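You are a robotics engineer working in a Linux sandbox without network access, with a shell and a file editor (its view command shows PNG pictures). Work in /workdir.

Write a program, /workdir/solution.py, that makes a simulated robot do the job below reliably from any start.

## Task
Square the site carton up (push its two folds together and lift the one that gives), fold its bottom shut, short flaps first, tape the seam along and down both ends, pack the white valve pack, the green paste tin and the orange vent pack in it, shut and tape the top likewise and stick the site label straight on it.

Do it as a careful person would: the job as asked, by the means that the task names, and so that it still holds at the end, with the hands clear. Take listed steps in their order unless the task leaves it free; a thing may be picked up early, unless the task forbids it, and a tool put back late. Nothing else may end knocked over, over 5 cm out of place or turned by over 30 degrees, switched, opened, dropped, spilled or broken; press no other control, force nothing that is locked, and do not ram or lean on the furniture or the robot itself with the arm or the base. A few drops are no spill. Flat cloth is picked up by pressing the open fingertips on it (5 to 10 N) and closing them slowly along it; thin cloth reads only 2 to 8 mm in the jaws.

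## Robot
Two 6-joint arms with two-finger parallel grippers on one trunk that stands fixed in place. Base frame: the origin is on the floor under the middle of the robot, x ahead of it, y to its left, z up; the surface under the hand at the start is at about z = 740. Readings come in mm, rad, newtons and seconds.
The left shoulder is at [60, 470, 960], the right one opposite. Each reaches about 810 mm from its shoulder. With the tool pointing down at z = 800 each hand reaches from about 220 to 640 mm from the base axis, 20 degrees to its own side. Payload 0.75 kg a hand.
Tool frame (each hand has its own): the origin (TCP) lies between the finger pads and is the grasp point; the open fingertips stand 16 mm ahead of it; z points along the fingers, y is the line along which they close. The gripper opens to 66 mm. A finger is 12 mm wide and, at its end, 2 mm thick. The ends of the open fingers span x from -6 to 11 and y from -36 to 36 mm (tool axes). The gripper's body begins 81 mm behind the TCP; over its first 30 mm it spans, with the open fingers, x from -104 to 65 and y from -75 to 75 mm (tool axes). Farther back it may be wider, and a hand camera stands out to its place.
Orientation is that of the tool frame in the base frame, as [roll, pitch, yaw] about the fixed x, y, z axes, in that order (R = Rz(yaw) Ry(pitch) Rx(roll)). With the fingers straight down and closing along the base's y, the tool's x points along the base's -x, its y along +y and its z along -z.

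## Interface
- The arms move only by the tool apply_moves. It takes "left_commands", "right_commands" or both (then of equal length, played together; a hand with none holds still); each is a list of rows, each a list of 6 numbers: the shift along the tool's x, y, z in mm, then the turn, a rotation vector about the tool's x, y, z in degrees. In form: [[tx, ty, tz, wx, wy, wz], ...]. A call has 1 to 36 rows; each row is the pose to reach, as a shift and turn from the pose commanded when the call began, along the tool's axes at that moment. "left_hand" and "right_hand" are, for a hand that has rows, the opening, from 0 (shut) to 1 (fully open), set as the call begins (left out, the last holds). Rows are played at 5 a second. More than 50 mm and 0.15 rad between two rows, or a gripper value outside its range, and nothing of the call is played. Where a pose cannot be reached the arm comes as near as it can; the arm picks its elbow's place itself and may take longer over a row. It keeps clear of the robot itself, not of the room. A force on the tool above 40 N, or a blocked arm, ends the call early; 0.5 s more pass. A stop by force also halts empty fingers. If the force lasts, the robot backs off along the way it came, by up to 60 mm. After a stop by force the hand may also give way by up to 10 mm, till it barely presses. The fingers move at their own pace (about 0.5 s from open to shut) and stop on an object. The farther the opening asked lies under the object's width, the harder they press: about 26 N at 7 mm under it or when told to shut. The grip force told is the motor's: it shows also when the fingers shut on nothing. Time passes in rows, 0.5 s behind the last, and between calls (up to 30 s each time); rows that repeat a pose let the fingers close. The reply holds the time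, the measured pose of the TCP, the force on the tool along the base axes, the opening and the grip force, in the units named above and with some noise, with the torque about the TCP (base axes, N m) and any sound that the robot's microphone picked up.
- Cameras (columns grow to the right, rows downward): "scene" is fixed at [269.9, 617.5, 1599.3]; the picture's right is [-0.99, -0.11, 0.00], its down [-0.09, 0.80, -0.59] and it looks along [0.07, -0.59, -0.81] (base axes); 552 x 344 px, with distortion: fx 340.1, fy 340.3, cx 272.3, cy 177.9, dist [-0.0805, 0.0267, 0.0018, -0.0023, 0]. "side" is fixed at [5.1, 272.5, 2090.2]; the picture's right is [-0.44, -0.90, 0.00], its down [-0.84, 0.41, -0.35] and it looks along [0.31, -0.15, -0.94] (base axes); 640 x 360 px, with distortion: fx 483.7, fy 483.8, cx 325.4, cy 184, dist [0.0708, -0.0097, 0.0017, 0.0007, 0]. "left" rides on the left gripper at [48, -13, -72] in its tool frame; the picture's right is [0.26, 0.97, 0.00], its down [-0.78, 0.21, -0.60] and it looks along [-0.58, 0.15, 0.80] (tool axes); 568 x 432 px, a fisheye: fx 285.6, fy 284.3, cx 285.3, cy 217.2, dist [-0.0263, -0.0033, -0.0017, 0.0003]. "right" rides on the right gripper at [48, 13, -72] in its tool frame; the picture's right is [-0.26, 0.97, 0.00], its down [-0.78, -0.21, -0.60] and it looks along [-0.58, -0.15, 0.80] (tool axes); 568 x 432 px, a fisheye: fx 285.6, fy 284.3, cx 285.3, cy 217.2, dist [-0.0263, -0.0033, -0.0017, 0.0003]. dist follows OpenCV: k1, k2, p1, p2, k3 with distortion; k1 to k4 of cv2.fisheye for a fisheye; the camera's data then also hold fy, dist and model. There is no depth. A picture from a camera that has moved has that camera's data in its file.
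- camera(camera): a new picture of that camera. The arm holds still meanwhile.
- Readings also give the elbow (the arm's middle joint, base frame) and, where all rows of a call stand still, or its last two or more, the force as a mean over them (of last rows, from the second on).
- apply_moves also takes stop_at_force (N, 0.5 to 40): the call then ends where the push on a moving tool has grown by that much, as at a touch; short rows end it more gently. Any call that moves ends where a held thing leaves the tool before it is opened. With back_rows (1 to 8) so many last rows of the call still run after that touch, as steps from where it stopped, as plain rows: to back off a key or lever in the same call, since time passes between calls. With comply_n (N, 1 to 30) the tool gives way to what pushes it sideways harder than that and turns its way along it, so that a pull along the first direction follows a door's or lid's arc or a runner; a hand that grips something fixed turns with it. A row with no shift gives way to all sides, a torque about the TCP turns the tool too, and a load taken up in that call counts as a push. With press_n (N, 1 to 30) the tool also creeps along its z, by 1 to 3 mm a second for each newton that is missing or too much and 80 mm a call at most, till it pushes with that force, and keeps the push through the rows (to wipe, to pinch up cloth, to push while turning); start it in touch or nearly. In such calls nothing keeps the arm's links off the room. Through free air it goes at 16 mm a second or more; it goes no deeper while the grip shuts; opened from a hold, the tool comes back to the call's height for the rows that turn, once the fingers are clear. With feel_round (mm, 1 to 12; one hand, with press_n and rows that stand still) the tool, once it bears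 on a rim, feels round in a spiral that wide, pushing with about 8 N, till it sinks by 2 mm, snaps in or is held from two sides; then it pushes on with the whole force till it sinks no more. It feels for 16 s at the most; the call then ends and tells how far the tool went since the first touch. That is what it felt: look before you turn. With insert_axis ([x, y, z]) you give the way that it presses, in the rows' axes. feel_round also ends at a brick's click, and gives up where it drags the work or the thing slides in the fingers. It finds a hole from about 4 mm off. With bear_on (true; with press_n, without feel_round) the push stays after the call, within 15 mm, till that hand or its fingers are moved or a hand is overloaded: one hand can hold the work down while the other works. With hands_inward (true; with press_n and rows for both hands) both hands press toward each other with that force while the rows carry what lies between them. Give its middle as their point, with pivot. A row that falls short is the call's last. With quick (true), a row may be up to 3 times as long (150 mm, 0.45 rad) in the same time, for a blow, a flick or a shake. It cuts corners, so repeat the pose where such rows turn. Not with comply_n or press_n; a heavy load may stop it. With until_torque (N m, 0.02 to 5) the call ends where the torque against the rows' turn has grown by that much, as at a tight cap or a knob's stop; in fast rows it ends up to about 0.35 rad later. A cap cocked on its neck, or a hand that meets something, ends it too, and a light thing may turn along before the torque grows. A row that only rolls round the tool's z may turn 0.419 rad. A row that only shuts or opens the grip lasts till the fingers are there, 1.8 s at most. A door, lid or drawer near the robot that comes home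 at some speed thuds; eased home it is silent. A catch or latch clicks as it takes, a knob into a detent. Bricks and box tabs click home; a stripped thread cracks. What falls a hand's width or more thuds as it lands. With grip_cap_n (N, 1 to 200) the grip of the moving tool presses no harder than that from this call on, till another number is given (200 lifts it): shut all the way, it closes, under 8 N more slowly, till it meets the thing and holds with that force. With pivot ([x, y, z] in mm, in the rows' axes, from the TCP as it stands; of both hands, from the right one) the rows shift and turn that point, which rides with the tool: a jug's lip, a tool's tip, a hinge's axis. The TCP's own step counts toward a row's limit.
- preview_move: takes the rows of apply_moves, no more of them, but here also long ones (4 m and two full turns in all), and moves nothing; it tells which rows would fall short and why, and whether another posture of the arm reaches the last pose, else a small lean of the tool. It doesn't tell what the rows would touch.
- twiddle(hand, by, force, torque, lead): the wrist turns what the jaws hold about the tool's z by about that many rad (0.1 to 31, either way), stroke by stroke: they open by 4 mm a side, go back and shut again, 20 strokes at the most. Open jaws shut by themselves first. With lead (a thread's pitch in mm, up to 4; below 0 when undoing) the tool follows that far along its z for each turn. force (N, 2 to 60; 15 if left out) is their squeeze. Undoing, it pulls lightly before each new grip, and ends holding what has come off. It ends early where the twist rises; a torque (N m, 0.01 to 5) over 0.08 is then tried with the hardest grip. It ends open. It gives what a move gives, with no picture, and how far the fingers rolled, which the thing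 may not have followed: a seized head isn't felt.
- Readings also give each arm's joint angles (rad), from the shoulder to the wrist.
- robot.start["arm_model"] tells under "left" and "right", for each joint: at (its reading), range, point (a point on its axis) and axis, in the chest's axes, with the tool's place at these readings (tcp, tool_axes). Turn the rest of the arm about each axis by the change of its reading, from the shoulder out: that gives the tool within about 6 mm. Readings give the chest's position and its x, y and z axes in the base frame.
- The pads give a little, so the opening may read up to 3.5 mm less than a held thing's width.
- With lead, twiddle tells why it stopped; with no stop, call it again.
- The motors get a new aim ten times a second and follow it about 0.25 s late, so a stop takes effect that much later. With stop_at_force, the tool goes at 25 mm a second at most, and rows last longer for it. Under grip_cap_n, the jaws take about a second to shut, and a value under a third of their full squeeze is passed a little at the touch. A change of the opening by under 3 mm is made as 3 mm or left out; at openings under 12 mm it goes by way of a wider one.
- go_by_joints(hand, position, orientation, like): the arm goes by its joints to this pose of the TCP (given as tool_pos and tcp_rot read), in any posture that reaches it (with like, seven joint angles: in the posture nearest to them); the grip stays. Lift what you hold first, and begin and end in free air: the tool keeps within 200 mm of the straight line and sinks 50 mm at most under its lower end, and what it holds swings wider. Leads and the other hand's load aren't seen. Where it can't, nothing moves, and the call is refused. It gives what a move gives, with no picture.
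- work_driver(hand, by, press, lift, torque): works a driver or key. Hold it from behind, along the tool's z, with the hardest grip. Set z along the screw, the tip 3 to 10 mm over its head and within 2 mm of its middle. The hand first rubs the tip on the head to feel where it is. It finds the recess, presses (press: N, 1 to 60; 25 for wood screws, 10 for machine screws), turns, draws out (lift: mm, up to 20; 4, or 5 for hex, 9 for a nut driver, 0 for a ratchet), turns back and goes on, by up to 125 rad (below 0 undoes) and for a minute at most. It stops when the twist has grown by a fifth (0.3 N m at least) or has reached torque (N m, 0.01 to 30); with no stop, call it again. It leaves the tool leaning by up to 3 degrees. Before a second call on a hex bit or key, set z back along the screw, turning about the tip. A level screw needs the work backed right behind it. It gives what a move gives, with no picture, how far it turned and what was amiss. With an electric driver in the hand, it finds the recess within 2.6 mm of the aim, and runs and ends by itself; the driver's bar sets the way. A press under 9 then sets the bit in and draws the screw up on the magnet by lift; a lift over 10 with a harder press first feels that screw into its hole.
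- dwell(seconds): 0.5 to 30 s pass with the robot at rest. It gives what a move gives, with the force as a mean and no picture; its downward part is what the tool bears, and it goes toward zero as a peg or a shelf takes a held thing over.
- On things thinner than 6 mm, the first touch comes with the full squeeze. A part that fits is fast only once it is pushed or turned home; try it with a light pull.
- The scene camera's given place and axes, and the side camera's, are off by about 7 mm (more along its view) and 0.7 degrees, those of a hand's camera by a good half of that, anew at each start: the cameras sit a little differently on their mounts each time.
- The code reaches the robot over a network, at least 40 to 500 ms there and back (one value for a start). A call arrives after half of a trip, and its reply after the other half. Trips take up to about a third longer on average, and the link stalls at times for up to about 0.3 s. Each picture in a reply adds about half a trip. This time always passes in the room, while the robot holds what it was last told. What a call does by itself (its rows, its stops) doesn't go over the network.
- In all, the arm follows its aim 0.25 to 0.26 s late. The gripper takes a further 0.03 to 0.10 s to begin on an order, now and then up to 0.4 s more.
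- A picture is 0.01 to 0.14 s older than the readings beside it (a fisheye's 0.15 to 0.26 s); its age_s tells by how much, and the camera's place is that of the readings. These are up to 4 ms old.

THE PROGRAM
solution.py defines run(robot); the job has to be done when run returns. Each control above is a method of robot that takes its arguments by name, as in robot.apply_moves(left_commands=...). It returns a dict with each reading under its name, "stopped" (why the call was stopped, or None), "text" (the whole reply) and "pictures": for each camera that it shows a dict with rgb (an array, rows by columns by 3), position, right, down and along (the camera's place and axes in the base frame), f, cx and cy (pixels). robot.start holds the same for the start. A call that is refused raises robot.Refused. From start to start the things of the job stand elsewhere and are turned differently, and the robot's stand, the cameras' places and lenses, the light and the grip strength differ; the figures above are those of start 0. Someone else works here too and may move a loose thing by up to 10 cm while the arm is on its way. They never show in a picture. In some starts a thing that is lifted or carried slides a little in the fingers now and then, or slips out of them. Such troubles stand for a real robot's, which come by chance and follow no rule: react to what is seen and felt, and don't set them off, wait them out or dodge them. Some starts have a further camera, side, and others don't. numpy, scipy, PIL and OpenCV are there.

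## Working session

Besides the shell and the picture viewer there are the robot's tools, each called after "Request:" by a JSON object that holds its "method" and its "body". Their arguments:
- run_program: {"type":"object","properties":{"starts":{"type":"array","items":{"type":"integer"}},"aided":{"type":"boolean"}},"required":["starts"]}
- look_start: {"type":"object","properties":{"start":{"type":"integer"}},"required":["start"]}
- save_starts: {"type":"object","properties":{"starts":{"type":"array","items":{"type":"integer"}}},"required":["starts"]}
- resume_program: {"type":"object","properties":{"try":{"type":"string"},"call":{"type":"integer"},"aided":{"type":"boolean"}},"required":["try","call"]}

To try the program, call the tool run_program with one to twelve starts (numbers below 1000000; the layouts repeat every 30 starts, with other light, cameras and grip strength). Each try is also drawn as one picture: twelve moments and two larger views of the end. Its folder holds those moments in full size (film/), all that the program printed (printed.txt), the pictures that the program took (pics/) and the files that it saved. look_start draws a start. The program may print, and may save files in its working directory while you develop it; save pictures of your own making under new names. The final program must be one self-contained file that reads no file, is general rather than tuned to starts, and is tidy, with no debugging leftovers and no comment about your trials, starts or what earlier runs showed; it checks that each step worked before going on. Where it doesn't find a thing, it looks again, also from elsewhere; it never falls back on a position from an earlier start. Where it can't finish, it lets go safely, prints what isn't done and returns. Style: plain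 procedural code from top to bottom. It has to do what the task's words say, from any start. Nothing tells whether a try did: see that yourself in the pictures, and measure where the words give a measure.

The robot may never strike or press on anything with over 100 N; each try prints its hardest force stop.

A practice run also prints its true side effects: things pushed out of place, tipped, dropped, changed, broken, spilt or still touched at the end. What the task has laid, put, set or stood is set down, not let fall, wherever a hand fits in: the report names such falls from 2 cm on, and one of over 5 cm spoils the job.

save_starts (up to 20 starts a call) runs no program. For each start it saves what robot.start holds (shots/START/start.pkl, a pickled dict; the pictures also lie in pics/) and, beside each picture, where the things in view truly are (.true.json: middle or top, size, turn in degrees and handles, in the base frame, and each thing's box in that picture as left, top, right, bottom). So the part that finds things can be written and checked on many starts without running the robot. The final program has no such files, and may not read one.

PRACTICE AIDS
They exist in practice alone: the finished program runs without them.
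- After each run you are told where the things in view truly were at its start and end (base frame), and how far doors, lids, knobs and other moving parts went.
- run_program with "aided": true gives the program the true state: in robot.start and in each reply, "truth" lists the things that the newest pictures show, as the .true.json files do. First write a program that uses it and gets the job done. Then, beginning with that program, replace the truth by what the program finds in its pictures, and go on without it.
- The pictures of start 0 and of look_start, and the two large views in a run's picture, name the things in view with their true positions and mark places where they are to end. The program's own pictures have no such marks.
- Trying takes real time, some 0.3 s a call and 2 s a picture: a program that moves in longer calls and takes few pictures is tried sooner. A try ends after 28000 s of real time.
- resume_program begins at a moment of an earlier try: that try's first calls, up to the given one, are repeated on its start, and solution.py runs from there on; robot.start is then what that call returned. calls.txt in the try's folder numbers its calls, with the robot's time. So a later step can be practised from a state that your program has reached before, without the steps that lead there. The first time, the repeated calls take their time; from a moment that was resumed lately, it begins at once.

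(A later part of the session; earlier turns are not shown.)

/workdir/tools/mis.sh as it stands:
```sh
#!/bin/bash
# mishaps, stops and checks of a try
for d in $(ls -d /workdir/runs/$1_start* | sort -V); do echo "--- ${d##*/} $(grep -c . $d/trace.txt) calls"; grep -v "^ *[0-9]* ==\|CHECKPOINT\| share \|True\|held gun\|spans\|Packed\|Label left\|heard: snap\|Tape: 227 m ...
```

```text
truly, at the end (base frame, mm): site carton middle [479.0, -111.0, 792.0], turned -36.0 degrees; white valve pack middle [390.0, -125.0, 766.0], turned 55.0 degrees; green paste tin middle [509.0, -184.0, 765.0], turned -22.0 degrees; orange vent pack middle [450.0, -151.0, 759.0], turned -125.0 degrees; site label middle [453.0, -146.0, 845.0], turned -125.0 degrees; blue tape gun middle [467.0, -632.0, 769.0], turned 9.0 degrees; site carton back top flap middle [412.0, -204.0, 843.0], turned to 90.1 degrees (shut 90.0, open 0.0); site carton back wall middle [389.0, -235.0, 792.0], turned to 90.1 degrees (shut 90.0, open 0.0); site carton right top flap middle [494.0, -216.0, 839.0], turned to 90.0 degrees (shut 90.0, open 0.0)
truly, parts that move: site carton left bottom flap turns from 90 (shut) to 0 (open) degrees: 0 at the start, 0 to 133.8 on the way, 89.7 at the end; site carton front bottom flap turns from 90 (shut) to 0 (open) degrees: 0 at the start, -5.6 to 90.3 on the way, 90 at the end; site carton left wall turns from 90 (shut) to 0 (open) degrees: 2 at the start, 2 to 135 on the way, 89.9 at the end; site carton back bottom flap turns from 90 (shut) to 0 (open) degrees: 0 at the start, -0.7 to 90.3 on the way, 90 at the end; site carton right bottom flap turns from 90 (shut) to 0 (open) degrees: -0 at the start, -0 to 134.2 on the way, 89.7 at the end; site carton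 back wall turns from 90 (shut) to 0 (open) degrees: 178 at the start, 45 to 178 on the way, 90.1 at the end; site carton left top flap turns from 90 (shut) to 0 (open) degrees: 0 at the start, 0 to 124.7 on the way, 90 at the end; site carton right wall turns from 90 (shut) to 0 (open) degrees: 2 at the start, 2 to 135 on the way, 89.9 at the end

start 67: the program ran to its end; ended at 2685 s after 1351 calls; force stops 0; side effects: site gun on the floor; picture: runs/096_start67/film.png
truly, at the start (base frame, mm): site carton middle [436.0, -107.0, 742.0], turned -86.0 degrees; white valve pack middle [322.0, 173.0, 759.0], turned 131.0 degrees; site carton inside top [391.0, -109.0, 818.0], turned -86.0 degrees; green paste tin middle [375.0, 342.0, 758.0], turned 79.0 degrees; orange vent pack middle [456.0, 257.0, 756.0], turned -59.0 degrees; site label middle [560.0, 132.0, 815.0], turned -72.0 degrees; site carton left bottom flap middle [349.0, -77.0, 748.0], turned to 0.0 degrees (shut 90.0, open 0.0); site carton front bottom flap middle [347.0, -112.0, 742.0], turned to 0.0 degrees (shut 90.0, open 0.0); site carton left wall middle [434.0, -72.0, 748.0], turned to 2.0 degrees (shut 90.0, open 0.0); site carton left top flap middle [518.0, -66.0, 748.0], turned to 0.0 degrees (shut 90.0, open 0.0); site carton front top flap middle [524.0, -101.0, 742.0], turned to 0.0 degrees (shut 90.0, open 0.0); site carton back bottom flap middle [357.0, -262.0, 751.0], turned to 0.0 degrees (shut 90.0, open 0.0); site carton back wall middle [445.0, -256.0, 751.0], turned to 178.0 degrees (shut 90.0, open 0.0); site carton right bottom flap middle [363.0, -297.0, 744.0], turned to -0.0 degrees (shut 90.0, open 0.0); site carton right wall middle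 [447.0, -291.0, 744.0], turned to 2.0 degrees (shut 90.0, open 0.0); site carton back top flap middle [534.0, -251.0, 751.0], turned to 0.0 degrees (shut 90.0, open 0.0)
truly, at the end (base frame, mm): site carton middle [464.0, -99.0, 792.0], turned -40.0 degrees; white valve pack middle [376.0, -107.0, 766.0], turned -128.0 degrees; site carton inside top [415.0, -158.0, 748.0], turned -40.0 degrees; green paste tin middle [490.0, -177.0, 765.0], turned 55.0 degrees; orange vent pack middle [433.0, -139.0, 759.0], turned -129.0 degrees; site label middle [560.0, 132.0, 815.0], turned -72.0 degrees; site carton back top flap middle [386.0, -194.0, 866.0], turned to 52.6 degrees (shut 90.0, open 0.0); site carton right top flap middle [472.0, -205.0, 841.0], turned to 87.2 degrees (shut 90.0, open 0.0); site carton back wall middle [366.0, -217.0, 792.0], turned to 90.1 degrees (shut 90.0, open 0.0)
truly, parts that move: site carton left bottom flap turns from 90 (shut) to 0 (open) degrees: 0 at the start, 0 to 132.9 on the way, 89.7 at the end; site carton front bottom flap turns from 90 (shut) to 0 (open) degrees: 0 at the start, -8 to 90.3 on the way, 90 at the end; site carton left wall turns from 90 (shut) to 0 (open) degrees: 2 at the start, 2 to 134.7 on the way, 89.9 at the end; site carton left top flap turns from 90 (shut) to 0 (open) degrees: 0 at the start, 0 to 126.1 on the way, 87.2 at the end; site carton front top flap turns from 90 (shut) to 0 (open) degrees: 0 at the start, -1.2 to 90.3 on the way, 52.6 at the end; site carton back bottom flap turns from 90 (shut) to 0 (open) degrees: 0 at the start, -0.4 to 90.3 on the way, 90 at the end; site carton back wall turns from 90 (shut) to 0 (open) degrees: 178 at the start, 45.3 to 178 on the way, 90.1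 at the end; site carton right bottom flap turns from 90 (shut) to 0 (open) degrees: -0 at the start, -0 to 135.8 on the way, 89.7 at the end

start 68: the program ran to its end; ended at 1924 s after 880 calls; force stops 0; side effects: none; picture: runs/096_start68/film.png
truly, at the start (base frame, mm): site carton middle [537.0, -157.0, 742.0], turned -95.0 degrees; white valve pack middle [437.0, 188.0, 759.0], turned 77.0 degrees; site carton inside top [492.0, -154.0, 818.0], turned -95.0 degrees; green paste tin middle [501.0, 67.0, 758.0], turned -51.0 degrees; orange vent pack middle [617.0, 264.0, 756.0], turned -139.0 degrees; site label middle [630.0, 100.0, 815.0], turned -90.0 degrees; label feeder middle [656.0, 100.0, 777.0], turned -90.0 degrees; site carton left bottom flap middle [455.0, -115.0, 748.0], turned to 0.0 degrees (shut 90.0, open 0.0); site carton front bottom flap middle [448.0, -150.0, 742.0], turned to 0.0 degrees (shut 90.0, open 0.0); site carton back bottom flap middle [436.0, -299.0, 751.0], turned to 0.0 degrees (shut 90.0, open 0.0); site carton right bottom flap middle [437.0, -335.0, 744.0], turned to -0.0 degrees (shut 90.0, open 0.0); site carton left wall middle [540.0, -122.0, 748.0], turned to 2.0 degrees (shut 90.0, open 0.0); site carton back wall middle [525.0, -307.0, 751.0], turned to 178.0 degrees (shut 90.0, open 0.0); site carton right wall middle [522.0, -342.0, 744.0], turned to 2.0 degrees (shut 90.0, open 0.0); site carton left top flap middle [624.0, -129.0, 748.0], turned to 0.0 degrees (shut 90.0, open 0.0)
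truly, at the end (base frame, mm): site carton middle [514.0, -86.0, 792.0], turned -35.0 degrees; white valve pack middle [423.0, -105.0, 766.0], turned -123.0 degrees; site carton inside top [470.0, -149.0, 748.0], turned -35.0 degrees; green paste tin middle [543.0, -159.0, 765.0], turned -82.0 degrees; orange vent pack middle [484.0, -127.0, 759.0], turned -124.0 degrees; site label middle [487.0, -120.0, 845.0], turned -124.0 degrees; blue tape gun middle [518.0, -531.0, 769.0], turned 9.0 degrees; site carton back top flap middle [446.0, -179.0, 843.0], turned to 90.1 degrees (shut 90.0, open 0.0); site carton back wall middle [424.0, -210.0, 792.0], turned to 89.0 degrees (shut 90.0, open 0.0)
truly, parts that move: site carton left bottom flap turns from 90 (shut) to 0 (open) degrees: 0 at the start, 0 to 141.1 on the way, 89.7 at the end; site carton front bottom flap turns from 90 (shut) to 0 (open) degrees: 0 at the start, -4.9 to 90.3 on the way, 90 at the end; site carton back bottom flap turns from 90 (shut) to 0 (open) degrees: 0 at the start, -2 to 90.3 on the way, 90 at the end; site carton right bottom flap turns from 90 (shut) to 0 (open) degrees: -0 at the start, -0 to 138 on the way, 89.7 at the end; site carton left wall turns from 90 (shut) to 0 (open) degrees: 2 at the start, 2 to 135 on the way, 91 at the end; site carton back wall turns from 90 (shut) to 0 (open) degrees: 178 at the start, 45 to 178 on the way, 89 at the end; site carton right wall turns from 90 (shut) to 0 (open) degrees: 2 at the start, 2 to 135 on the way, 91 at the end; site carton left top flap turns from 90 (shut) to 0 (open) degrees: 0 at the start, 0 to 126.3 on the way, 89.9 at the end

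start 72: the program ran to its end; ended at 1737 s after 844 calls; force stops 0; side effects: none; picture: runs/096_start72/film.png
truly, at the start (base frame, mm): site carton middle [474.0, -157.0, 742.0], turned -65.0 degrees; white valve pack middle [567.0, 278.0, 759.0], turned -44.0 degrees; site carton inside top [433.0, -175.0, 818.0], turned -65.0 degrees; green paste tin middle [476.0, 76.0, 758.0], turned -139.0 degrees; orange vent pack middle [399.0, 293.0, 756.0], turned -46.0 degrees; site label middle [595.0, 100.0, 815.0], turned -110.0 degrees; site carton front bottom flap middle [393.0, -194.0, 742.0], turned to 0.0 degrees (shut 90.0, open 0.0); site carton left bottom flap middle [382.0, -160.0, 748.0], turned to 0.0 degrees (shut 90.0, open 0.0); site carton back bottom flap middle [455.0, -330.0, 751.0], turned to 0.0 degrees (shut 90.0, open 0.0); site carton left wall middle [459.0, -125.0, 748.0], turned to 2.0 degrees (shut 90.0, open 0.0); site carton back wall middle [536.0, -293.0, 751.0], turned to 178.0 degrees (shut 90.0, open 0.0); site carton left top flap middle [536.0, -89.0, 748.0], turned to 0.0 degrees (shut 90.0, open 0.0); site carton front top flap middle [554.0, -119.0, 742.0], turned to 0.0 degrees (shut 90.0, open 0.0); site carton back top flap middle [617.0, -256.0, 751.0], turned to 0.0 degrees (shut 90.0, open 0.0); blue tape gun middle [529.0, -492.0, 769.0], turned 1.0 degrees; label feeder middle [619.0, 92.0, 777.0], turned -110.0 degrees
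truly, at the end (base frame, mm): site carton middle [472.0, -96.0, 792.0], turned -41.0 degrees; white valve pack middle [386.0, -98.0, 766.0], turned -132.0 degrees; site carton inside top [421.0, -154.0, 748.0], turned -41.0 degrees; green paste tin middle [492.0, -171.0, 765.0], turned -123.0 degrees; orange vent pack middle [438.0, -135.0, 759.0], turned -131.0 degrees; site label middle [441.0, -128.0, 845.0], turned -130.0 degrees; blue tape gun middle [532.0, -497.0, 769.0], turned 5.0 degrees; site carton back top flap middle [395.0, -183.0, 843.0], turned to 90.1 degrees (shut 90.0, open 0.0); site carton right top flap middle [476.0, -202.0, 839.0], turned to 90.0 degrees (shut 90.0, open 0.0); site carton back wall middle [370.0, -211.0, 792.0], turned to 89.8 degrees (shut 90.0, open 0.0)
truly, parts that move: site carton front bottom flap turns from 90 (shut) to 0 (open) degrees: 0 at the start, -6.1 to 90.3 on the way, 90 at the end; site carton left bottom flap turns from 90 (shut) to 0 (open) degrees: 0 at the start, 0 to 138.4 on the way, 89.7 at the end; site carton back bottom flap turns from 90 (shut) to 0 (open) degrees: 0 at the start, 0 to 90.3 on the way, 90 at the end; site carton left wall turns from 90 (shut) to 0 (open) degrees: 2 at the start, 2 to 135 on the way, 90.2 at the end; site carton back wall turns from 90 (shut) to 0 (open) degrees: 178 at the start, 45 to 178 on the way, 89.8 at the end; site carton left top flap turns from 90 (shut) to 0 (open) degrees: 0 at the start, 0 to 125.7 on the way, 90 at the end; site carton front top flap turns from 90 (shut) to 0 (open) degrees: 0 at the start, -0.1 to 90.3 on the way, 90.3 at the end; site carton back top flap turns from 90 (shut) to 0 (open) degrees: 0 at the start, -1.4 to 90.3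 on the way, 90.1 at the end

start 75: the program ran to its end; ended at 1830 s after 903 calls; force stops 0; side effects: none; picture: runs/096_start75/film.png
truly, at the start (base frame, mm): site carton middle [480.0, -35.0, 742.0], turned -77.0 degrees; white valve pack middle [320.0, 238.0, 759.0], turned -82.0 degrees; site carton inside top [436.0, -46.0, 818.0], turned -77.0 degrees; green paste tin middle [463.0, 207.0, 758.0], turned -78.0 degrees; orange vent pack middle [469.0, 373.0, 756.0], turned -125.0 degrees; site label middle [567.0, 234.0, 815.0], turned -106.0 degrees; site carton left bottom flap middle [389.0, -21.0, 748.0], turned to 0.0 degrees (shut 90.0, open 0.0); site carton front bottom flap middle [393.0, -56.0, 742.0], turned to 0.0 degrees (shut 90.0, open 0.0); site carton left wall middle [472.0, -1.0, 748.0], turned to 2.0 degrees (shut 90.0, open 0.0); label feeder middle [592.0, 227.0, 777.0], turned -106.0 degrees; site carton back bottom flap middle [428.0, -202.0, 751.0], turned to 0.0 degrees (shut 90.0, open 0.0); site carton left top flap middle [554.0, 19.0, 748.0], turned to 0.0 degrees (shut 90.0, open 0.0); site carton back wall middle [514.0, -181.0, 751.0], turned to 178.0 degrees (shut 90.0, open 0.0); site carton front top flap middle [566.0, -15.0, 742.0], turned to 0.0 degrees (shut 90.0, open 0.0); site carton back top flap middle [601.0, -161.0, 751.0], turned to 0.0 degrees (shut 90.0, open 0.0)
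truly, at the end (base frame, mm): site carton middle [463.0, -107.0, 792.0], turned -41.0 degrees; white valve pack middle [372.0, -113.0, 766.0], turned 51.0 degrees; site carton inside top [413.0, -165.0, 748.0], turned -41.0 degrees; green paste tin middle [482.0, -182.0, 765.0], turned -86.0 degrees; orange vent pack middle [431.0, -143.0, 759.0], turned -131.0 degrees; site label middle [430.0, -137.0, 845.0], turned -131.0 degrees; blue tape gun middle [456.0, -473.0, 769.0], turned -11.0 degrees; site carton back top flap middle [386.0, -193.0, 843.0], turned to 90.2 degrees (shut 90.0, open 0.0); site carton right top flap middle [468.0, -212.0, 839.0], turned to 90.0 degrees (shut 90.0, open 0.0); site carton back wall middle [361.0, -222.0, 792.0], turned to 89.4 degrees (shut 90.0, open 0.0)
truly, parts that move: site carton left bottom flap turns from 90 (shut) to 0 (open) degrees: 0 at the start, 0 to 133.1 on the way, 89.7 at the end; site carton front bottom flap turns from 90 (shut) to 0 (open) degrees: 0 at the start, -3.4 to 90.3 on the way, 90 at the end; site carton left wall turns from 90 (shut) to 0 (open) degrees: 2 at the start, 2 to 135 on the way, 90.6 at the end; site carton back bottom flap turns from 90 (shut) to 0 (open) degrees: 0 at the start, -0.7 to 90.3 on the way, 90 at the end; site carton left top flap turns from 90 (shut) to 0 (open) degrees: 0 at the start, 0 to 126.2 on the way, 90 at the end; site carton back wall turns from 90 (shut) to 0 (open) degrees: 178 at the start, 45 to 178 on the way, 89.4 at the end; site carton front top flap turns from 90 (shut) to 0 (open) degrees: 0 at the start, -3.4 to 90.3 on the way, 90.3 at the end; site carton back top flap turns from 90 (shut) to 0 (open) degrees: 0 at the start, -2 to 90.3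 on the way, 90.2 at the end

start 76: the program ran to its end; ended at 1856 s after 891 calls; force stops 0; side effects: none; picture: runs/096_start76/film.png
truly, at the start (base frame, mm): site carton middle [479.0, -193.0, 742.0], turned -130.0 degrees; white valve pack middle [326.0, 12.0, 759.0], turned 38.0 degrees; site carton inside top [445.0, -165.0, 818.0], turned -130.0 degrees; green paste tin middle [440.0, 244.0, 758.0], turned -98.0 degrees; orange vent pack middle [324.0, 177.0, 756.0], turned -76.0 degrees; site label middle [481.0, 121.0, 815.0], turned -105.0 degrees; label feeder middle [506.0, 114.0, 777.0], turned -105.0 degrees; site carton front bottom flap middle [411.0, -136.0, 742.0], turned to 0.0 degrees (shut 90.0, open 0.0); site carton back bottom flap middle [315.0, -251.0, 751.0], turned to 0.0 degrees (shut 90.0, open 0.0); site carton left bottom flap middle [436.0, -112.0, 748.0], turned to 0.0 degrees (shut 90.0, open 0.0); site carton left wall middle [502.0, -166.0, 748.0], turned to 2.0 degrees (shut 90.0, open 0.0); site carton back wall middle [383.0, -308.0, 751.0], turned to 178.0 degrees (shut 90.0, open 0.0); site carton left top flap middle [567.0, -221.0, 748.0], turned to 0.0 degrees (shut 90.0, open 0.0); site carton front top flap middle [547.0, -250.0, 742.0], turned to 0.0 degrees (shut 90.0, open 0.0); site carton back top flap middle [451.0, -365.0, 751.0], turned to 0.0 degrees (shut 90.0, open 0.0)
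truly, at the end (base frame, mm): site carton middle [471.0, -100.0, 792.0], turned -43.0 degrees; white valve pack middle [380.0, -96.0, 766.0], turned 48.0 degrees; site carton inside top [419.0, -156.0, 748.0], turned -43.0 degrees; green paste tin middle [486.0, -178.0, 765.0], turned -53.0 degrees; orange vent pack middle [432.0, -134.0, 759.0], turned -134.0 degrees; site label middle [436.0, -131.0, 845.0], turned -133.0 degrees; blue tape gun middle [442.0, -548.0, 769.0], turned 3.0 degrees; site carton right top flap middle [471.0, -204.0, 839.0], turned to 89.9 degrees (shut 90.0, open 0.0); site carton back top flap middle [389.0, -181.0, 843.0], turned to 90.2 degrees (shut 90.0, open 0.0); site carton back wall middle [363.0, -209.0, 792.0], turned to 88.2 degrees (shut 90.0, open 0.0); site carton right wall middle [498.0, -231.0, 792.0], turned to 91.8 degrees (shut 90.0, open 0.0)
truly, parts that move: site carton front bottom flap turns from 90 (shut) to 0 (open) degrees: 0 at the start, -7.6 to 90.3 on the way, 90 at the end; site carton back bottom flap turns from 90 (shut) to 0 (open) degrees: 0 at the start, 0 to 90.3 on the way, 90 at the end; site carton left bottom flap turns from 90 (shut) to 0 (open) degrees: 0 at the start, 0 to 139.1 on the way, 89.7 at the end; site carton left wall turns from 90 (shut) to 0 (open) degrees: 2 at the start, 2 to 135 on the way, 91.8 at the end; site carton back wall turns from 90 (shut) to 0 (open) degrees: 178 at the start, 45 to 178 on the way, 88.2 at the end; site carton left top flap turns from 90 (shut) to 0 (open) degrees: 0 at the start, -0.1 to 127.9 on the way, 89.9 at the end; site carton front top flap turns from 90 (shut) to 0 (open) degrees: 0 at the start, -0.1 to 90.3 on the way, 90.3 at the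 end; site carton back top flap turns from 90 (shut) to 0 (open) degrees: 0 at the start, -1.1 to 90.3 on the way, 90.2 at the end

start 77: the program ran to its end; ended at 2052 s after 1022 calls; force stops 0; side effects: none; picture: runs/096_start77/film.png
truly, at the start (base frame, mm): site carton middle [465.0, -125.0, 742.0], turned -90.0 degrees; white valve pack middle [378.0, 62.0, 759.0], turned 140.0 degrees; site carton inside top [420.0, -125.0, 818.0], turned -90.0 degrees; green paste tin middle [420.0, 254.0, 758.0], turned -157.0 degrees; orange vent pack middle [485.0, 51.0, 756.0], turned 91.0 degrees; site label middle [580.0, 100.0, 815.0], turned -90.0 degrees; site carton left bottom flap middle [380.0, -90.0, 748.0], turned to 0.0 degrees (shut 90.0, open 0.0); site carton front bottom flap middle [376.0, -125.0, 742.0], turned to 0.0 degrees (shut 90.0, open 0.0); site carton back bottom flap middle [376.0, -275.0, 751.0], turned to 0.0 degrees (shut 90.0, open 0.0); site carton left wall middle [465.0, -90.0, 748.0], turned to 2.0 degrees (shut 90.0, open 0.0); label feeder middle [606.0, 100.0, 777.0], turned -90.0 degrees; site carton right bottom flap middle [380.0, -310.0, 744.0], turned to -0.0 degrees (shut 90.0, open 0.0); site carton back wall middle [465.0, -275.0, 751.0], turned to 178.0 degrees (shut 90.0, open 0.0); site carton left top flap middle [550.0, -90.0, 748.0], turned to 0.0 degrees (shut 90.0, open 0.0); site carton right wall middle [465.0, -310.0, 744.0], turned to 2.0 degrees (shut 90.0, open 0.0); site carton front top flap middle [554.0, -125.0, 742.0], turned to 0.0 degrees (shut 90.0, open 0.0)
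truly, at the end (base frame, mm): site carton middle [477.0, -99.0, 792.0], turned -40.0 degrees; white valve pack middle [389.0, -106.0, 766.0], turned 49.0 degrees; site carton inside top [428.0, -158.0, 748.0], turned -40.0 degrees; green paste tin middle [503.0, -169.0, 765.0], turned -167.0 degrees; orange vent pack middle [445.0, -137.0, 759.0], turned 50.0 degrees; site label middle [447.0, -133.0, 845.0], turned -131.0 degrees; blue tape gun middle [469.0, -531.0, 769.0], turned 10.0 degrees; site carton back top flap middle [402.0, -187.0, 843.0], turned to 90.2 degrees (shut 90.0, open 0.0); site carton right top flap middle [484.0, -205.0, 839.0], turned to 90.0 degrees (shut 90.0, open 0.0); site carton back wall middle [378.0, -216.0, 792.0], turned to 90.1 degrees (shut 90.0, open 0.0)
truly, parts that move: site carton left bottom flap turns from 90 (shut) to 0 (open) degrees: 0 at the start, 0 to 139.4 on the way, 89.7 at the end; site carton front bottom flap turns from 90 (shut) to 0 (open) degrees: 0 at the start, -8.8 to 90.3 on the way, 90 at the end; site carton back bottom flap turns from 90 (shut) to 0 (open) degrees: 0 at the start, -1 to 90.3 on the way, 90 at the end; site carton left wall turns from 90 (shut) to 0 (open) degrees: 2 at the start, 2 to 135 on the way, 89.9 at the end; site carton right bottom flap turns from 90 (shut) to 0 (open) degrees: -0 at the start, -0 to 130.8 on the way, 89.7 at the end; site carton back wall turns from 90 (shut) to 0 (open) degrees: 178 at the start, 45 to 178 on the way, 90.1 at the end; site carton left top flap turns from 90 (shut) to 0 (open) degrees: 0 at the start, 0 to 127.5 on the way, 90 at the end; site carton right wall turns from 90 (shut) to 0 (open) degrees: 2 at the start, 2 to 135 on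 the way, 89.9 at the end

start 79: the program ran to its end; ended at 1898 s after 970 calls; force stops 0; side effects: none; picture: runs/096_start79/film.png
truly, at the start (base frame, mm): site carton middle [407.0, -155.0, 742.0], turned -68.0 degrees; white valve pack middle [381.0, 52.0, 759.0], turned 103.0 degrees; site carton inside top [365.0, -172.0, 818.0], turned -68.0 degrees; green paste tin middle [402.0, 211.0, 758.0], turned 176.0 degrees; orange vent pack middle [307.0, 237.0, 756.0], turned 20.0 degrees; site label middle [528.0, 108.0, 815.0], turned -107.0 degrees; site carton left bottom flap middle [315.0, -154.0, 748.0], turned to 0.0 degrees (shut 90.0, open 0.0); site carton front bottom flap middle [324.0, -188.0, 742.0], turned to 0.0 degrees (shut 90.0, open 0.0); site carton left wall middle [394.0, -123.0, 748.0], turned to 2.0 degrees (shut 90.0, open 0.0); site carton left top flap middle [473.0, -91.0, 748.0], turned to 0.0 degrees (shut 90.0, open 0.0); site carton back bottom flap middle [380.0, -327.0, 751.0], turned to 0.0 degrees (shut 90.0, open 0.0); site carton front top flap middle [489.0, -123.0, 742.0], turned to 0.0 degrees (shut 90.0, open 0.0); site carton back wall middle [462.0, -295.0, 751.0], turned to 178.0 degrees (shut 90.0, open 0.0); site carton back top flap middle [545.0, -262.0, 751.0], turned to 0.0 degrees (shut 90.0, open 0.0); label feeder middle [553.0, 101.0, 777.0], turned -107.0 degrees
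truly, at the end (base frame, mm): site carton middle [471.0, -93.0, 792.0], turned -41.0 degrees; white valve pack middle [382.0, -97.0, 766.0], turned 51.0 degrees; site carton inside top [421.0, -151.0, 748.0], turned -41.0 degrees; green paste tin middle [498.0, -163.0, 765.0], turned -179.0 degrees; orange vent pack middle [436.0, -130.0, 759.0], turned 50.0 degrees; site label middle [442.0, -124.0, 845.0], turned -131.0 degrees; blue tape gun middle [518.0, -496.0, 769.0], turned 8.0 degrees; site carton back top flap middle [394.0, -179.0, 843.0], turned to 90.1 degrees (shut 90.0, open 0.0); site carton right top flap middle [476.0, -199.0, 839.0], turned to 90.0 degrees (shut 90.0, open 0.0); site carton back wall middle [369.0, -208.0, 792.0], turned to 89.7 degrees (shut 90.0, open 0.0)
truly, parts that move: site carton left bottom flap turns from 90 (shut) to 0 (open) degrees: 0 at the start, -0.3 to 136.5 on the way, 89.7 at the end; site carton front bottom flap turns from 90 (shut) to 0 (open) degrees: 0 at the start, -3 to 90.3 on the way, 90 at the end; site carton left wall turns from 90 (shut) to 0 (open) degrees: 2 at the start, 2 to 135 on the way, 90.3 at the end; site carton left top flap turns from 90 (shut) to 0 (open) degrees: 0 at the start, 0 to 128.8 on the way, 90 at the end; site carton back bottom flap turns from 90 (shut) to 0 (open) degrees: 0 at the start, -0.7 to 90.3 on the way, 90 at the end; site carton front top flap turns from 90 (shut) to 0 (open) degrees: 0 at the start, -2.3 to 90.3 on the way, 90.3 at the end; site carton back wall turns from 90 (shut) to 0 (open) degrees: 178 at the start, 45 to 178 on the way, 89.7 at the end; site carton back top flap turns from 90 (shut) to 0 (open) degrees: 0 at the start, -0.7 to 90.3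 on the way, 90.1 at the end

start 82: the program ran to its end; ended at 2078 s after 1016 calls; force stops 0; side effects: none; picture: runs/096_start82/film.png
truly, at the start (base frame, mm): site carton middle [465.0, -11.0, 742.0], turned -86.0 degrees; white valve pack middle [388.0, 268.0, 759.0], turned -6.0 degrees; site carton inside top [421.0, -14.0, 818.0], turned -86.0 degrees; green paste tin middle [329.0, 186.0, 758.0], turned 117.0 degrees; orange vent pack middle [463.0, 163.0, 756.0], turned 26.0 degrees; site label middle [613.0, 232.0, 815.0], turned -64.0 degrees; site carton front bottom flap middle [377.0, -17.0, 742.0], turned to 0.0 degrees (shut 90.0, open 0.0); site carton left bottom flap middle [378.0, 18.0, 748.0], turned to 0.0 degrees (shut 90.0, open 0.0); site carton back bottom flap middle [387.0, -166.0, 751.0], turned to 0.0 degrees (shut 90.0, open 0.0); site carton left wall middle [463.0, 24.0, 748.0], turned to 2.0 degrees (shut 90.0, open 0.0); site carton back wall middle [475.0, -161.0, 751.0], turned to 178.0 degrees (shut 90.0, open 0.0); label feeder middle [637.0, 244.0, 777.0], turned -64.0 degrees; site carton left top flap middle [548.0, 30.0, 748.0], turned to 0.0 degrees (shut 90.0, open 0.0); site carton front top flap middle [554.0, -5.0, 742.0], turned to 0.0 degrees (shut 90.0, open 0.0); site carton back top flap middle [564.0, -155.0, 751.0], turned to 0.0 degrees (shut 90.0, open 0.0); blue tape gun middle [505.0, -387.0, 769.0], turned 27.0 degrees
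truly, at the end (base frame, mm): site carton middle [475.0, -99.0, 792.0], turned -41.0 degrees; white valve pack middle [383.0, -103.0, 766.0], turned 50.0 degrees; site carton inside top [425.0, -157.0, 748.0], turned -41.0 degrees; green paste tin middle [501.0, -179.0, 765.0], turned 118.0 degrees; orange vent pack middle [439.0, -137.0, 759.0], turned 50.0 degrees; site label middle [442.0, -128.0, 845.0], turned -130.0 degrees; blue tape gun middle [508.0, -383.0, 769.0], turned 27.0 degrees; site carton back top flap middle [396.0, -183.0, 843.0], turned to 90.1 degrees (shut 90.0, open 0.0); site carton right top flap middle [480.0, -203.0, 839.0], turned to 90.0 degrees (shut 90.0, open 0.0); site carton back wall middle [371.0, -212.0, 792.0], turned to 88.1 degrees (shut 90.0, open 0.0)
truly, parts that move: site carton front bottom flap turns from 90 (shut) to 0 (open) degrees: 0 at the start, -6.8 to 90.3 on the way, 90 at the end; site carton left bottom flap turns from 90 (shut) to 0 (open) degrees: 0 at the start, 0 to 137.9 on the way, 89.7 at the end; site carton back bottom flap turns from 90 (shut) to 0 (open) degrees: 0 at the start, 0 to 90.3 on the way, 90 at the end; site carton left wall turns from 90 (shut) to 0 (open) degrees: 2 at the start, 2 to 130.5 on the way, 91.9 at the end; site carton back wall turns from 90 (shut) to 0 (open) degrees: 178 at the start, 49.5 to 178 on the way, 88.1 at the end; site carton left top flap turns from 90 (shut) to 0 (open) degrees: 0 at the start, 0 to 130.1 on the way, 90 at the end; site carton front top flap turns from 90 (shut) to 0 (open) degrees: 0 at the start, -0.9 to 90.3 on the way, 90.3 at the end; site carton back top flap turns from 90 (shut) to 0 (open) degrees: 0 at the start, -1.2 to 90.3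 on the way, 90.1 at the end
```

```bash
cd /workdir && bash tools/mis.sh 096 2>&1 | head -150
```

```text
--- 096_start62 874 calls
 140 stop (np.float64(22.24649430870232), (47, -12, -1))
 148   [stopped: stopped in row 4 (right hand): the held thing left the tool square_up/fold_over]
 157 fork check 19 0.88 true 18.5
 167 stop (np.float64(22.786715508427328), (47, -12, -1))
 183 fork check 24 0.91 true 24.0
 727   [stopped: stopped in row 16 (right hand): the held thing left the tool lay_gun/travel]
 727   [ ['heard: thud'] lay_gun/travel ]
 727 Mishap: stopped in row 16 (right hand): the held thing left the tool
 727    AT travel:169 < lay_gun:350 < tape_shut:236 < attempt:86
 850 Label: -0.1 degrees askew
 874 END t=1702
--- 096_start63 878 calls
 159 stop (np.float64(21.65703904612159), (47, -22, 1))
 168   [stopped: stopped in row 7 (right hand): the held thing left the tool square_up/fold_over]
 177 fork check 19 0.88 true 19.0
 187 stop (np.float64(20.47417926029701), (47, -22, 1))
 204 fork check 25 0.84 true 25.0
 855 Label: 0.3 degrees askew
 878 END t=1908
--- 096_start65 889 calls
 136 stop (np.float64(23.300057126677316), (47, 0, -1))
 152 fork check 31 0.74 true 29.3
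 565   [ ["right hand out of reach, approached as far as the arm can: row 1 (row 1: the arm can't take that pose from this posture; short by 0.0 mm and 0.052 rad"] place_
 596 Mishap: the carton's flap was missed
 596    AT pinch:175 < fold_short:24 < shut_end:122 < attempt:86
 615 Mishap: the carton's flap was missed
 615    AT pinch:175 < fold_short:24 < shut_end:122 < attempt:86
 865 Label: -1.3 degrees askew
 889 END t=2086
--- 096_start66 860 calls
 184 stop (np.float64(32.365522127564105), (47, 0, 1))
 201 fork check 18 0.84 true 18.1
 595   [ ["right hand out of reach, approached as far as the arm can: row 1 (row 1: the arm can't take that pose from this posture; short by 0.0 mm and 0.052 rad"] place_
 858 Label: 0.2 degrees askew
 860 END t=1892
--- 096_start67 1351 calls
 135 stop (np.float64(24.893006299085023), (47, -12, 1))
 144   [stopped: stopped in row 6 (right hand): the held thing left the tool square_up/fold_over]
 152 fork check 20 0.85 true 19.9
 283   [stopped: stopped in row 11 (right hand): the held thing left the tool tape_seam/travel]
 283 Mishap: stopped in row 11 (right hand): the held thing left the tool
 283    AT travel:169 < tape_seam:162 < tape_shut:234 < attempt:86
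 428 Tape: 217 mm along the seam, and down the ends 30 mm and 50 mm
 502   [stopped: stopped in row 19 (right hand): the held thing left the tool lay_gun/travel]
 502   [ ['heard: thud'] lay_gun/travel ]
 502 Mishap: stopped in row 19 (right hand): the held thing left the tool
 502    AT travel:169 < lay_gun:350 < tape_shut:236 < attempt:86
 504   [ ['heard: thud'] attempt/let_go ]
 558 Mishap: the tape gun has fallen and was not found again
 558    AT search:50 < recover_gun:272 < gather:77 < attempt:85
 614 Mishap: the tape gun has fallen and was not found again
 614    AT search:50 < recover_gun:272 < gather:77 < attempt:85
 670 Mishap: the tape gun has fallen and was not found again
 670    AT search:50 < recover_gun:272 < gather:77 < attempt:85
1008 Mishap: the tape gun was not found again
1008    AT see:36 < take_gun:289 < tape_seam:160 < tape_shut:234 < attempt:86
1075 Mishap: the tape gun was not found again
1075    AT see:36 < take_gun:289 < tape_seam:160 < tape_shut:234 < attempt:86
1141 Mishap: the tape gun was not found again
1141    AT see:36 < take_gun:289 < tape_seam:160 < tape_shut:234 < attempt:86
1208 Mishap: the tape gun was not found again
1208    AT see:36 < take_gun:289 < tape_seam:160 < tape_shut:234 < attempt:86
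1275 Mishap: the tape gun was not found again
1275    AT see:36 < take_gun:289 < tape_seam:160 < tape_shut:234 < attempt:86
1340 Mishap: the tape gun was not found again
1340    AT see:36 < take_gun:289 < tape_seam:160 < tape_shut:234 < attempt:86
--- 096_start68 880 calls
 156 stop (np.float64(33.84993089421797), (47, -12, -1))
 172 fork check 14 0.82 true 13.3
 173   [stopped: stopped in row 7 (right hand): the held thing left the tool square_up/fold_over]
 183 stop (np.float64(37.68201340446953), (47, -12, -1))
 194   [stopped: stopped in row 7 (right hand): the held thing left the tool first_sight/travel]
 199 fork check 19 0.84 true 18.4
 856 Label: 1.0 degrees askew
 880 END t=1924
--- 096_start72 844 calls
 135 stop (np.float64(50.42930716159579), (47, 12, 1))
 152 fork check 19 0.88 true 19.4
 552   [ ["right hand out of reach, approached as far as the arm can: row 1 (row 1: the arm can't take that pose from this posture; short by 0.0 mm and 0.052 rad"] place_
 821 Label: 1.1 degrees askew
 844 END t=1737
--- 096_start75 903 calls
 154 stop (np.float64(55.86562536314227), (47, 0, 1))
 162   [stopped: stopped in row 5 (right hand): the held thing left the tool square_up/fold_over]
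 172 fork check 19 0.87 true 19.5
 182 stop (np.float64(47.907724803431364), (47, 0, 1))
 198 fork check 21 0.88 true 20.9
 877 Label: -0.1 degrees askew
 903 END t=1830
--- 096_start76 891 calls
 185 stop (np.float64(20.90752450231422), (39, 0, -1))
 201 fork check 16 0.84 true 15.2
 867 Label: 0.2 degrees askew
 891 END t=1856
--- 096_start77 1022 calls
 165 stop (np.float64(20.498282612410865), (35, -12, -1))
 181 fork check 16 0.94 true 16.0
 361   [stopped: stopped in row 9 (right hand): the held thing left the tool lay_gun/travel]
 361   [ ['heard: thud'] lay_gun/travel ]
 361 Mishap: stopped in row 9 (right hand): the held thing left the tool
 361    AT travel:169 < lay_gun:350 < tape_shut:236 < attempt:86
 391   [stopped: stopped in row 14 (right hand): the held thing left the tool recover_gun/take_gun]
 391 Mishap: stopped in row 14 (right hand): the held thing left the tool
 391    AT take_gun:307 < recover_gun:276 < gather:77 < attempt:85
 523 Mishap: the valve pack has caught on the carton
 523    AT pack:45 < attempt:86
1000 Label: -0.2 degrees askew
1022 END t=2052
--- 096_start79 970 calls
 122 stop (np.float64(35.700562645364116), (39, 12, -1))
 138 fork check 17 0.82 true 17.3
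 139   [stopped: stopped in row 5 (right hand): the held thing left the tool square_up/fold_over]
 149 stop (np.float64(26.437265451844468), (39, 12, -1))
 165 fork check 25 0.88 true 24.9
 777 Tape: 227 mm along the seam, and down the ends 30 mm and 50 mm
 948 Label: -0.0 degrees askew
 970 END t=1898
--- 096_start82 1016 calls
 206 stop (np.float64(64.01646470630286), (47, 0, 1))
 223 fork check 18 0.84 true 17.9
 224   [stopped: stopped in row 5 (right hand): the held thing left the tool square_up/fold_over]
 234 stop (np.float64(66.58023523092157), (47, 0, 1))
 250 fork check 18 0.78 true 18.9
 251   [stopped: stopped in row 1 (right hand): the held thing left the tool square_up/fold_over]
 766   [stopped: stopped in row 8 (right hand): the held thing left the tool tape_seam/take_gun]
 766 Mishap: stopped in row 8 (right hand): the held thing left the tool
 766    AT take_gun:307 < tape_seam:160 < tape_shut:234 < attempt:86
 992 Label: 0.2 degrees askew
1016 END t=2078
```

```bash
cd /workdir && ls; ls tries 2>/dev/null | tail -30; cat tools/mis.sh; wc -l src/*.py
```

```text
__pycache__
data
dev.py
old
pics
runs
shots
solution.py
src
start0
state
tools
view
#!/bin/bash
# mishaps, stops and checks of a try
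for d in $(ls -d /workdir/runs/$1_start* | sort -V); do echo "--- ${d##*/} $(grep -c . $d/trace.txt) calls"; grep -v "^ *[0-9]* ==\|CHECKPOINT\| share \|True\|held gun\|spans\|Packed\|Label left\|heard: snap\|Tape: 227 mm along the seam, and down the ends 50 mm and 50 mm" $d/log.txt | sed 's/; the commanded pose is now th.* \([a-z_]*\/[a-z_]*\) \]/ \1]/; s/; the commanded pose is now the measured one//' | cut -c1-${W:-170} | head -${N:-30}; done
   554 src/a_core.py
   191 src/b_room.py
    60 src/c_carton.py
   172 src/d_sight.py
   153 src/e_things.py
   134 src/f_poses.py
   270 src/g_plans.py
   135 src/h_look.py
   361 src/i_goods.py
   246 src/j_square.py
   241 src/k_fold.py
   102 src/l_pack.py
   106 src/z_run.py
  2725 total
```

```bash
cd /workdir && sed -n 200,361p src/i_goods.py
```

```text
        options = [by_the_tail(T, sense, *manner, unlean) for manner in product((0, 15, -15, 30, -30, 42, -42), strides)]
        return [way for way in options if margin(hand, way, skip, 54) > 3][:4]

    ups = {(hand, sense): ways(hand, G, sense, (150, 60, 220), 0) for hand, sense in product((R, L), (1, -1))}
    spots = sorted(product(np.arange(S["edge"] + 130, 620, 50), range(-660, -330, 60)),
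                   key=lambda p: np.hypot(*(p - S["gun rest"][:2, 3])))
    handy = [T for T in around(S["gun rest"])[:12:2] + [placed(*p, yaw) for yaw in (15, 45, 70) for p in spots]
             if rate_gun(T, GUN_GRIP) > 12]
    halfway = [placed(*p, yaw_of(G) + spin) for spin in (90, -90, 180) for p in spots]
    for place, (hand, sense) in product(handy + halfway + [placed(x, -60, 15) for x in (560, 480)], ups):
        if ups[hand, sense] and on_bench(moved(place, GUN_BALLS[7:]), 10) and distance(moved(place, GUN_BALLS), things) > 15:
            for down, up, laps in product(ways(hand, place, sense, (150,), 25), ups[hand, sense], (0, 1, -1)):
                across = dangling(up[-1], down[-1], laps)
                hanging = np.vstack([moved(pose(T[:3, 3]), lattice([0], [0], [-130, -240], 65)) for T in across])
                if margin(hand, across, skip, 54) > 3 and distance(hanging, things) > 0:
                    return hand, up, across, down[::-1], place
    return None


def trail_gun(hand, up, across, down, place):
    """Lift a gun that lies badly by the end of its handle, so that it swings down, and trail it onto its proper face."""
    travel(hand, shifted(up[0], 70 * Z), then=up + down, width=54)
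    follow({hand: up[:1]}, 50)
    settle(hand, up[0])
    if abs(set_grip(hand, 0, 8, grip_cap_n=10) - 22) > 4:
        raise Trouble("the tape gun's handle was missed")
    carry(hand, np.zeros((0, 4)), 4.0)
    follow({hand: up[1:]}, 60)
    follow({hand: across[1:]}, 80)
    set_grip(hand, 0, 8, grip_cap_n=200)  # held firmly, the gun leans with the hand, and does not come down on end
    follow({hand: down[1:]}, 50)
    set_grip(hand, 54, grip_cap_n=200)
    carry(hand)
    note("tape gun", place)
    withdraw(hand, 0, 70)


def draw_gun(G):
    """Press on the top of the gun's roll and draw it into the open; a gun that stands on edge is tipped over by that."""
    lies, things = abs(G[2, 2]) > 0.5, room(("bench", "stand", "tape gun", "leaflet"))
    top = at(G, [34, 8, 29]) + (25 if lies else 55) * Z
    inward = unit(([S["edge"] + 180, -480, 0] - top) * [1, 1, 0])
    if lies:
        pulls = [by * turn(aside * Z) @ inward for by in (140, 90, 50) for aside in (0, 30, -30, 60, -60)]
    else:
        pulls = sorted((75 * G[:3, 2], -75 * G[:3, 2]), key=lambda pull: -pull @ inward)

    def poses(pull, hand, tilt):
        way = unit((top - SHOULDER[hand][:3, 3]) * [1, 1, 0])
        T = tip_at(top + 8 * unit(pull) + 5 * sind(tilt) * Z, axes(way * sind(tilt) - Z * cosd(tilt), x=-way))
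        return [shifted(T, 40 * Z), T, shifted(T, pull / 2), shifted(T, pull)]

    def rate(pull, hand, tilt):
        balls = moved(shifted(G, pull), GUN_BALLS)
        return worst((lambda: distance(balls, things) if on_bench(balls[7:], 0) else -99,
                      lambda: margin(hand, poses(pull, hand, tilt), ("bench", "tape gun"), 24)))

    rating, (pull, hand, tilt) = choose(rate, product(pulls, (R, L), (20, 35, 48)), 10)
    if rating < 0:
        raise Trouble("the tape gun lies where it cannot be taken")
    above, on, *drawn = poses(pull, hand, tilt)
    travel(hand, above, then=drawn, width=24)
    follow({hand: [on]}, 40, push={hand: 0 * Z})
    bear({hand: -8 * Z})
    follow({hand: drawn[:1]}, 40, push={hand: -8 * Z})
    follow({hand: drawn[1:]}, 40, push={hand: -8 * Z})
    ease_off(hand, 50)


def recover_gun():
    """Find the gun where it has fallen, and lay it so that it is out of the way and can be taken as before."""
    for needed in (8, 8, 8, 4, 0, 0, -4):
        G = search("tape gun")
        if G[2, 2] > 0.5 and plan_gun()[0] >= needed:
            S["fallen"].remove("tape gun")
            if np.hypot(*(G - S["gun rest"])[:2, 3]) > 60:
                take_gun()
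                lay_gun(around(S["gun rest"]))
            return
        plan = abs(G[2, 2]) > 0.5 and plan_trailing(G)
        if plan:
            trail_gun(*plan)
        else:
            draw_gun(G)
    raise Trouble("the tape gun could not be laid right")


def take_gun():
    """Pick the gun up by its handle; where the wrist needs it, the hand comes askew and the jaws turn the gun."""
    upturned = see("tape gun", (R,))[2, 2] < 0.5
    rating, (slant, skew) = plan_gun()
    if upturned or rating < -8:
        S["fallen"].add("tape gun")
        raise Trouble("the tape gun cannot be gripped as it lies")
    travel(R, shifted(askew(skew) @ gun_grip(slant), 70 * Z), width=54)
    if not still_there("tape gun", R):
        raise Trouble("the tape gun is no longer where it was")
    T = askew(skew) @ gun_grip(slant)
    follow({R: [shifted(T, 35 * Z), T]}, 50)
    settle(R, T, 1)
    if abs(set_grip(R, 0, 5, grip_cap_n=200) - 22) > 4:
        raise Trouble("the tape gun's handle was missed")
    del S["room"]["tape gun"]
    S["gun slant"], views = slant, [look(R)]
    S["gun parallax"] = fit(lambda p: shape("tape gun", tool(R) @ pose(p) @ inv(gun_grip(slant))),
                            [0, 0, 0], [5, 5, 5], views, (), 20, 8)[0]
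    hold_gun(gun_grip(51))
    follow({R: [shifted(T, 70 * Z)]}, 40)


def hold_gun(taken):
    S["in hand"] = (R, "tape gun", taken)
    carry(R, moved(inv(taken), GUN_BALLS), 4.0, at(inv(taken), [15, -5, 29]), at(inv(taken), ROLLER))


def see_held_gun():
    """Find how the gun lies in the jaws, which it turns in under its own weight.

    False if it has slid too far to work with."""
    check_hold()
    taken, views = S["in hand"][2], [look(R)]

    def varied(p):
        return shifted(turned(taken, taken[:3, 3], p[3:]), p[:3])

    def best(guesses, spread):
        tries = [fit(lambda p: shape("tape gun", tool(R) @ pose(S["gun parallax"]) @ inv(varied(p))),
                     [along, 0, out, 0, droop, 0], spread, views, (), 20, 8) for along, out, droop in guesses]
        return max(tries, key=lambda t: t[1] - 0.002 * np.linalg.norm(t[0]))[:2]

    near = best(((0, 0, 0), (0, 0, 8), (0, 0, -8), (-12, 0, -8), (12, 0, 0)), [4, 0.5, 1.5, 1.5, 6, 0.7])
    far = best(product((-24, -8, 8), (0, 14), (-25, -10, 5, 20)), [8, 0.5, 6, 1.5, 8, 0.7])
    numbers, share = far if far[1] > max(near[1] + 0.12, 0.48) else near
    if share > 0.4:
        hold_gun(varied(numbers))
    off = gap(gun_grip(51), S["in hand"][2])
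    return abs(off[2]) < 8 and abs(off[4]) < 14


def rate_rest(T):
    """How well the gun can lie at a place and be taken from there."""
    balls = moved(T, GUN_BALLS)
    return worst((lambda: 99 if on_bench(balls[7:], 25) and on_bench(balls, -25) else -99,
                  lambda: distance(balls, room(("bench", "stand", "tape gun"))),
                  lambda: rate_gun(T, gun_grip(S["gun slant"]))))


def lay_gun(places, suits=lambda T: 99):
    """Lay the gun down at the first of some places that has room and suits."""
    _, (place,) = choose(lambda T: worst((lambda: rate_rest(T), lambda: suits(T))), [(T,) for T in places], 18)
    travel(R, shifted(place @ gun_grip(S["gun slant"]), 70 * Z), speed=120)
    see_held_gun()
    S["gun rest"] = place
    S["in hand"] = (R, "tape gun", pose(S["in hand"][2][:3, 3], gun_grip(S["gun slant"])[:3, :3]))
    set_down(place)


def around(T):
    """Places close to one, the closest first."""
    options = sorted(product((0, 14, -14, 24), (0, -14, 14), (0, 6, -6, 12, -12)),
                     key=lambda d: np.hypot(*d[:2]) + 2 * abs(d[2]))
    return [placed(T[0, 3] + dx, T[1, 3] + dy, yaw_of(T) + spin) for dx, dy, spin in options]
```

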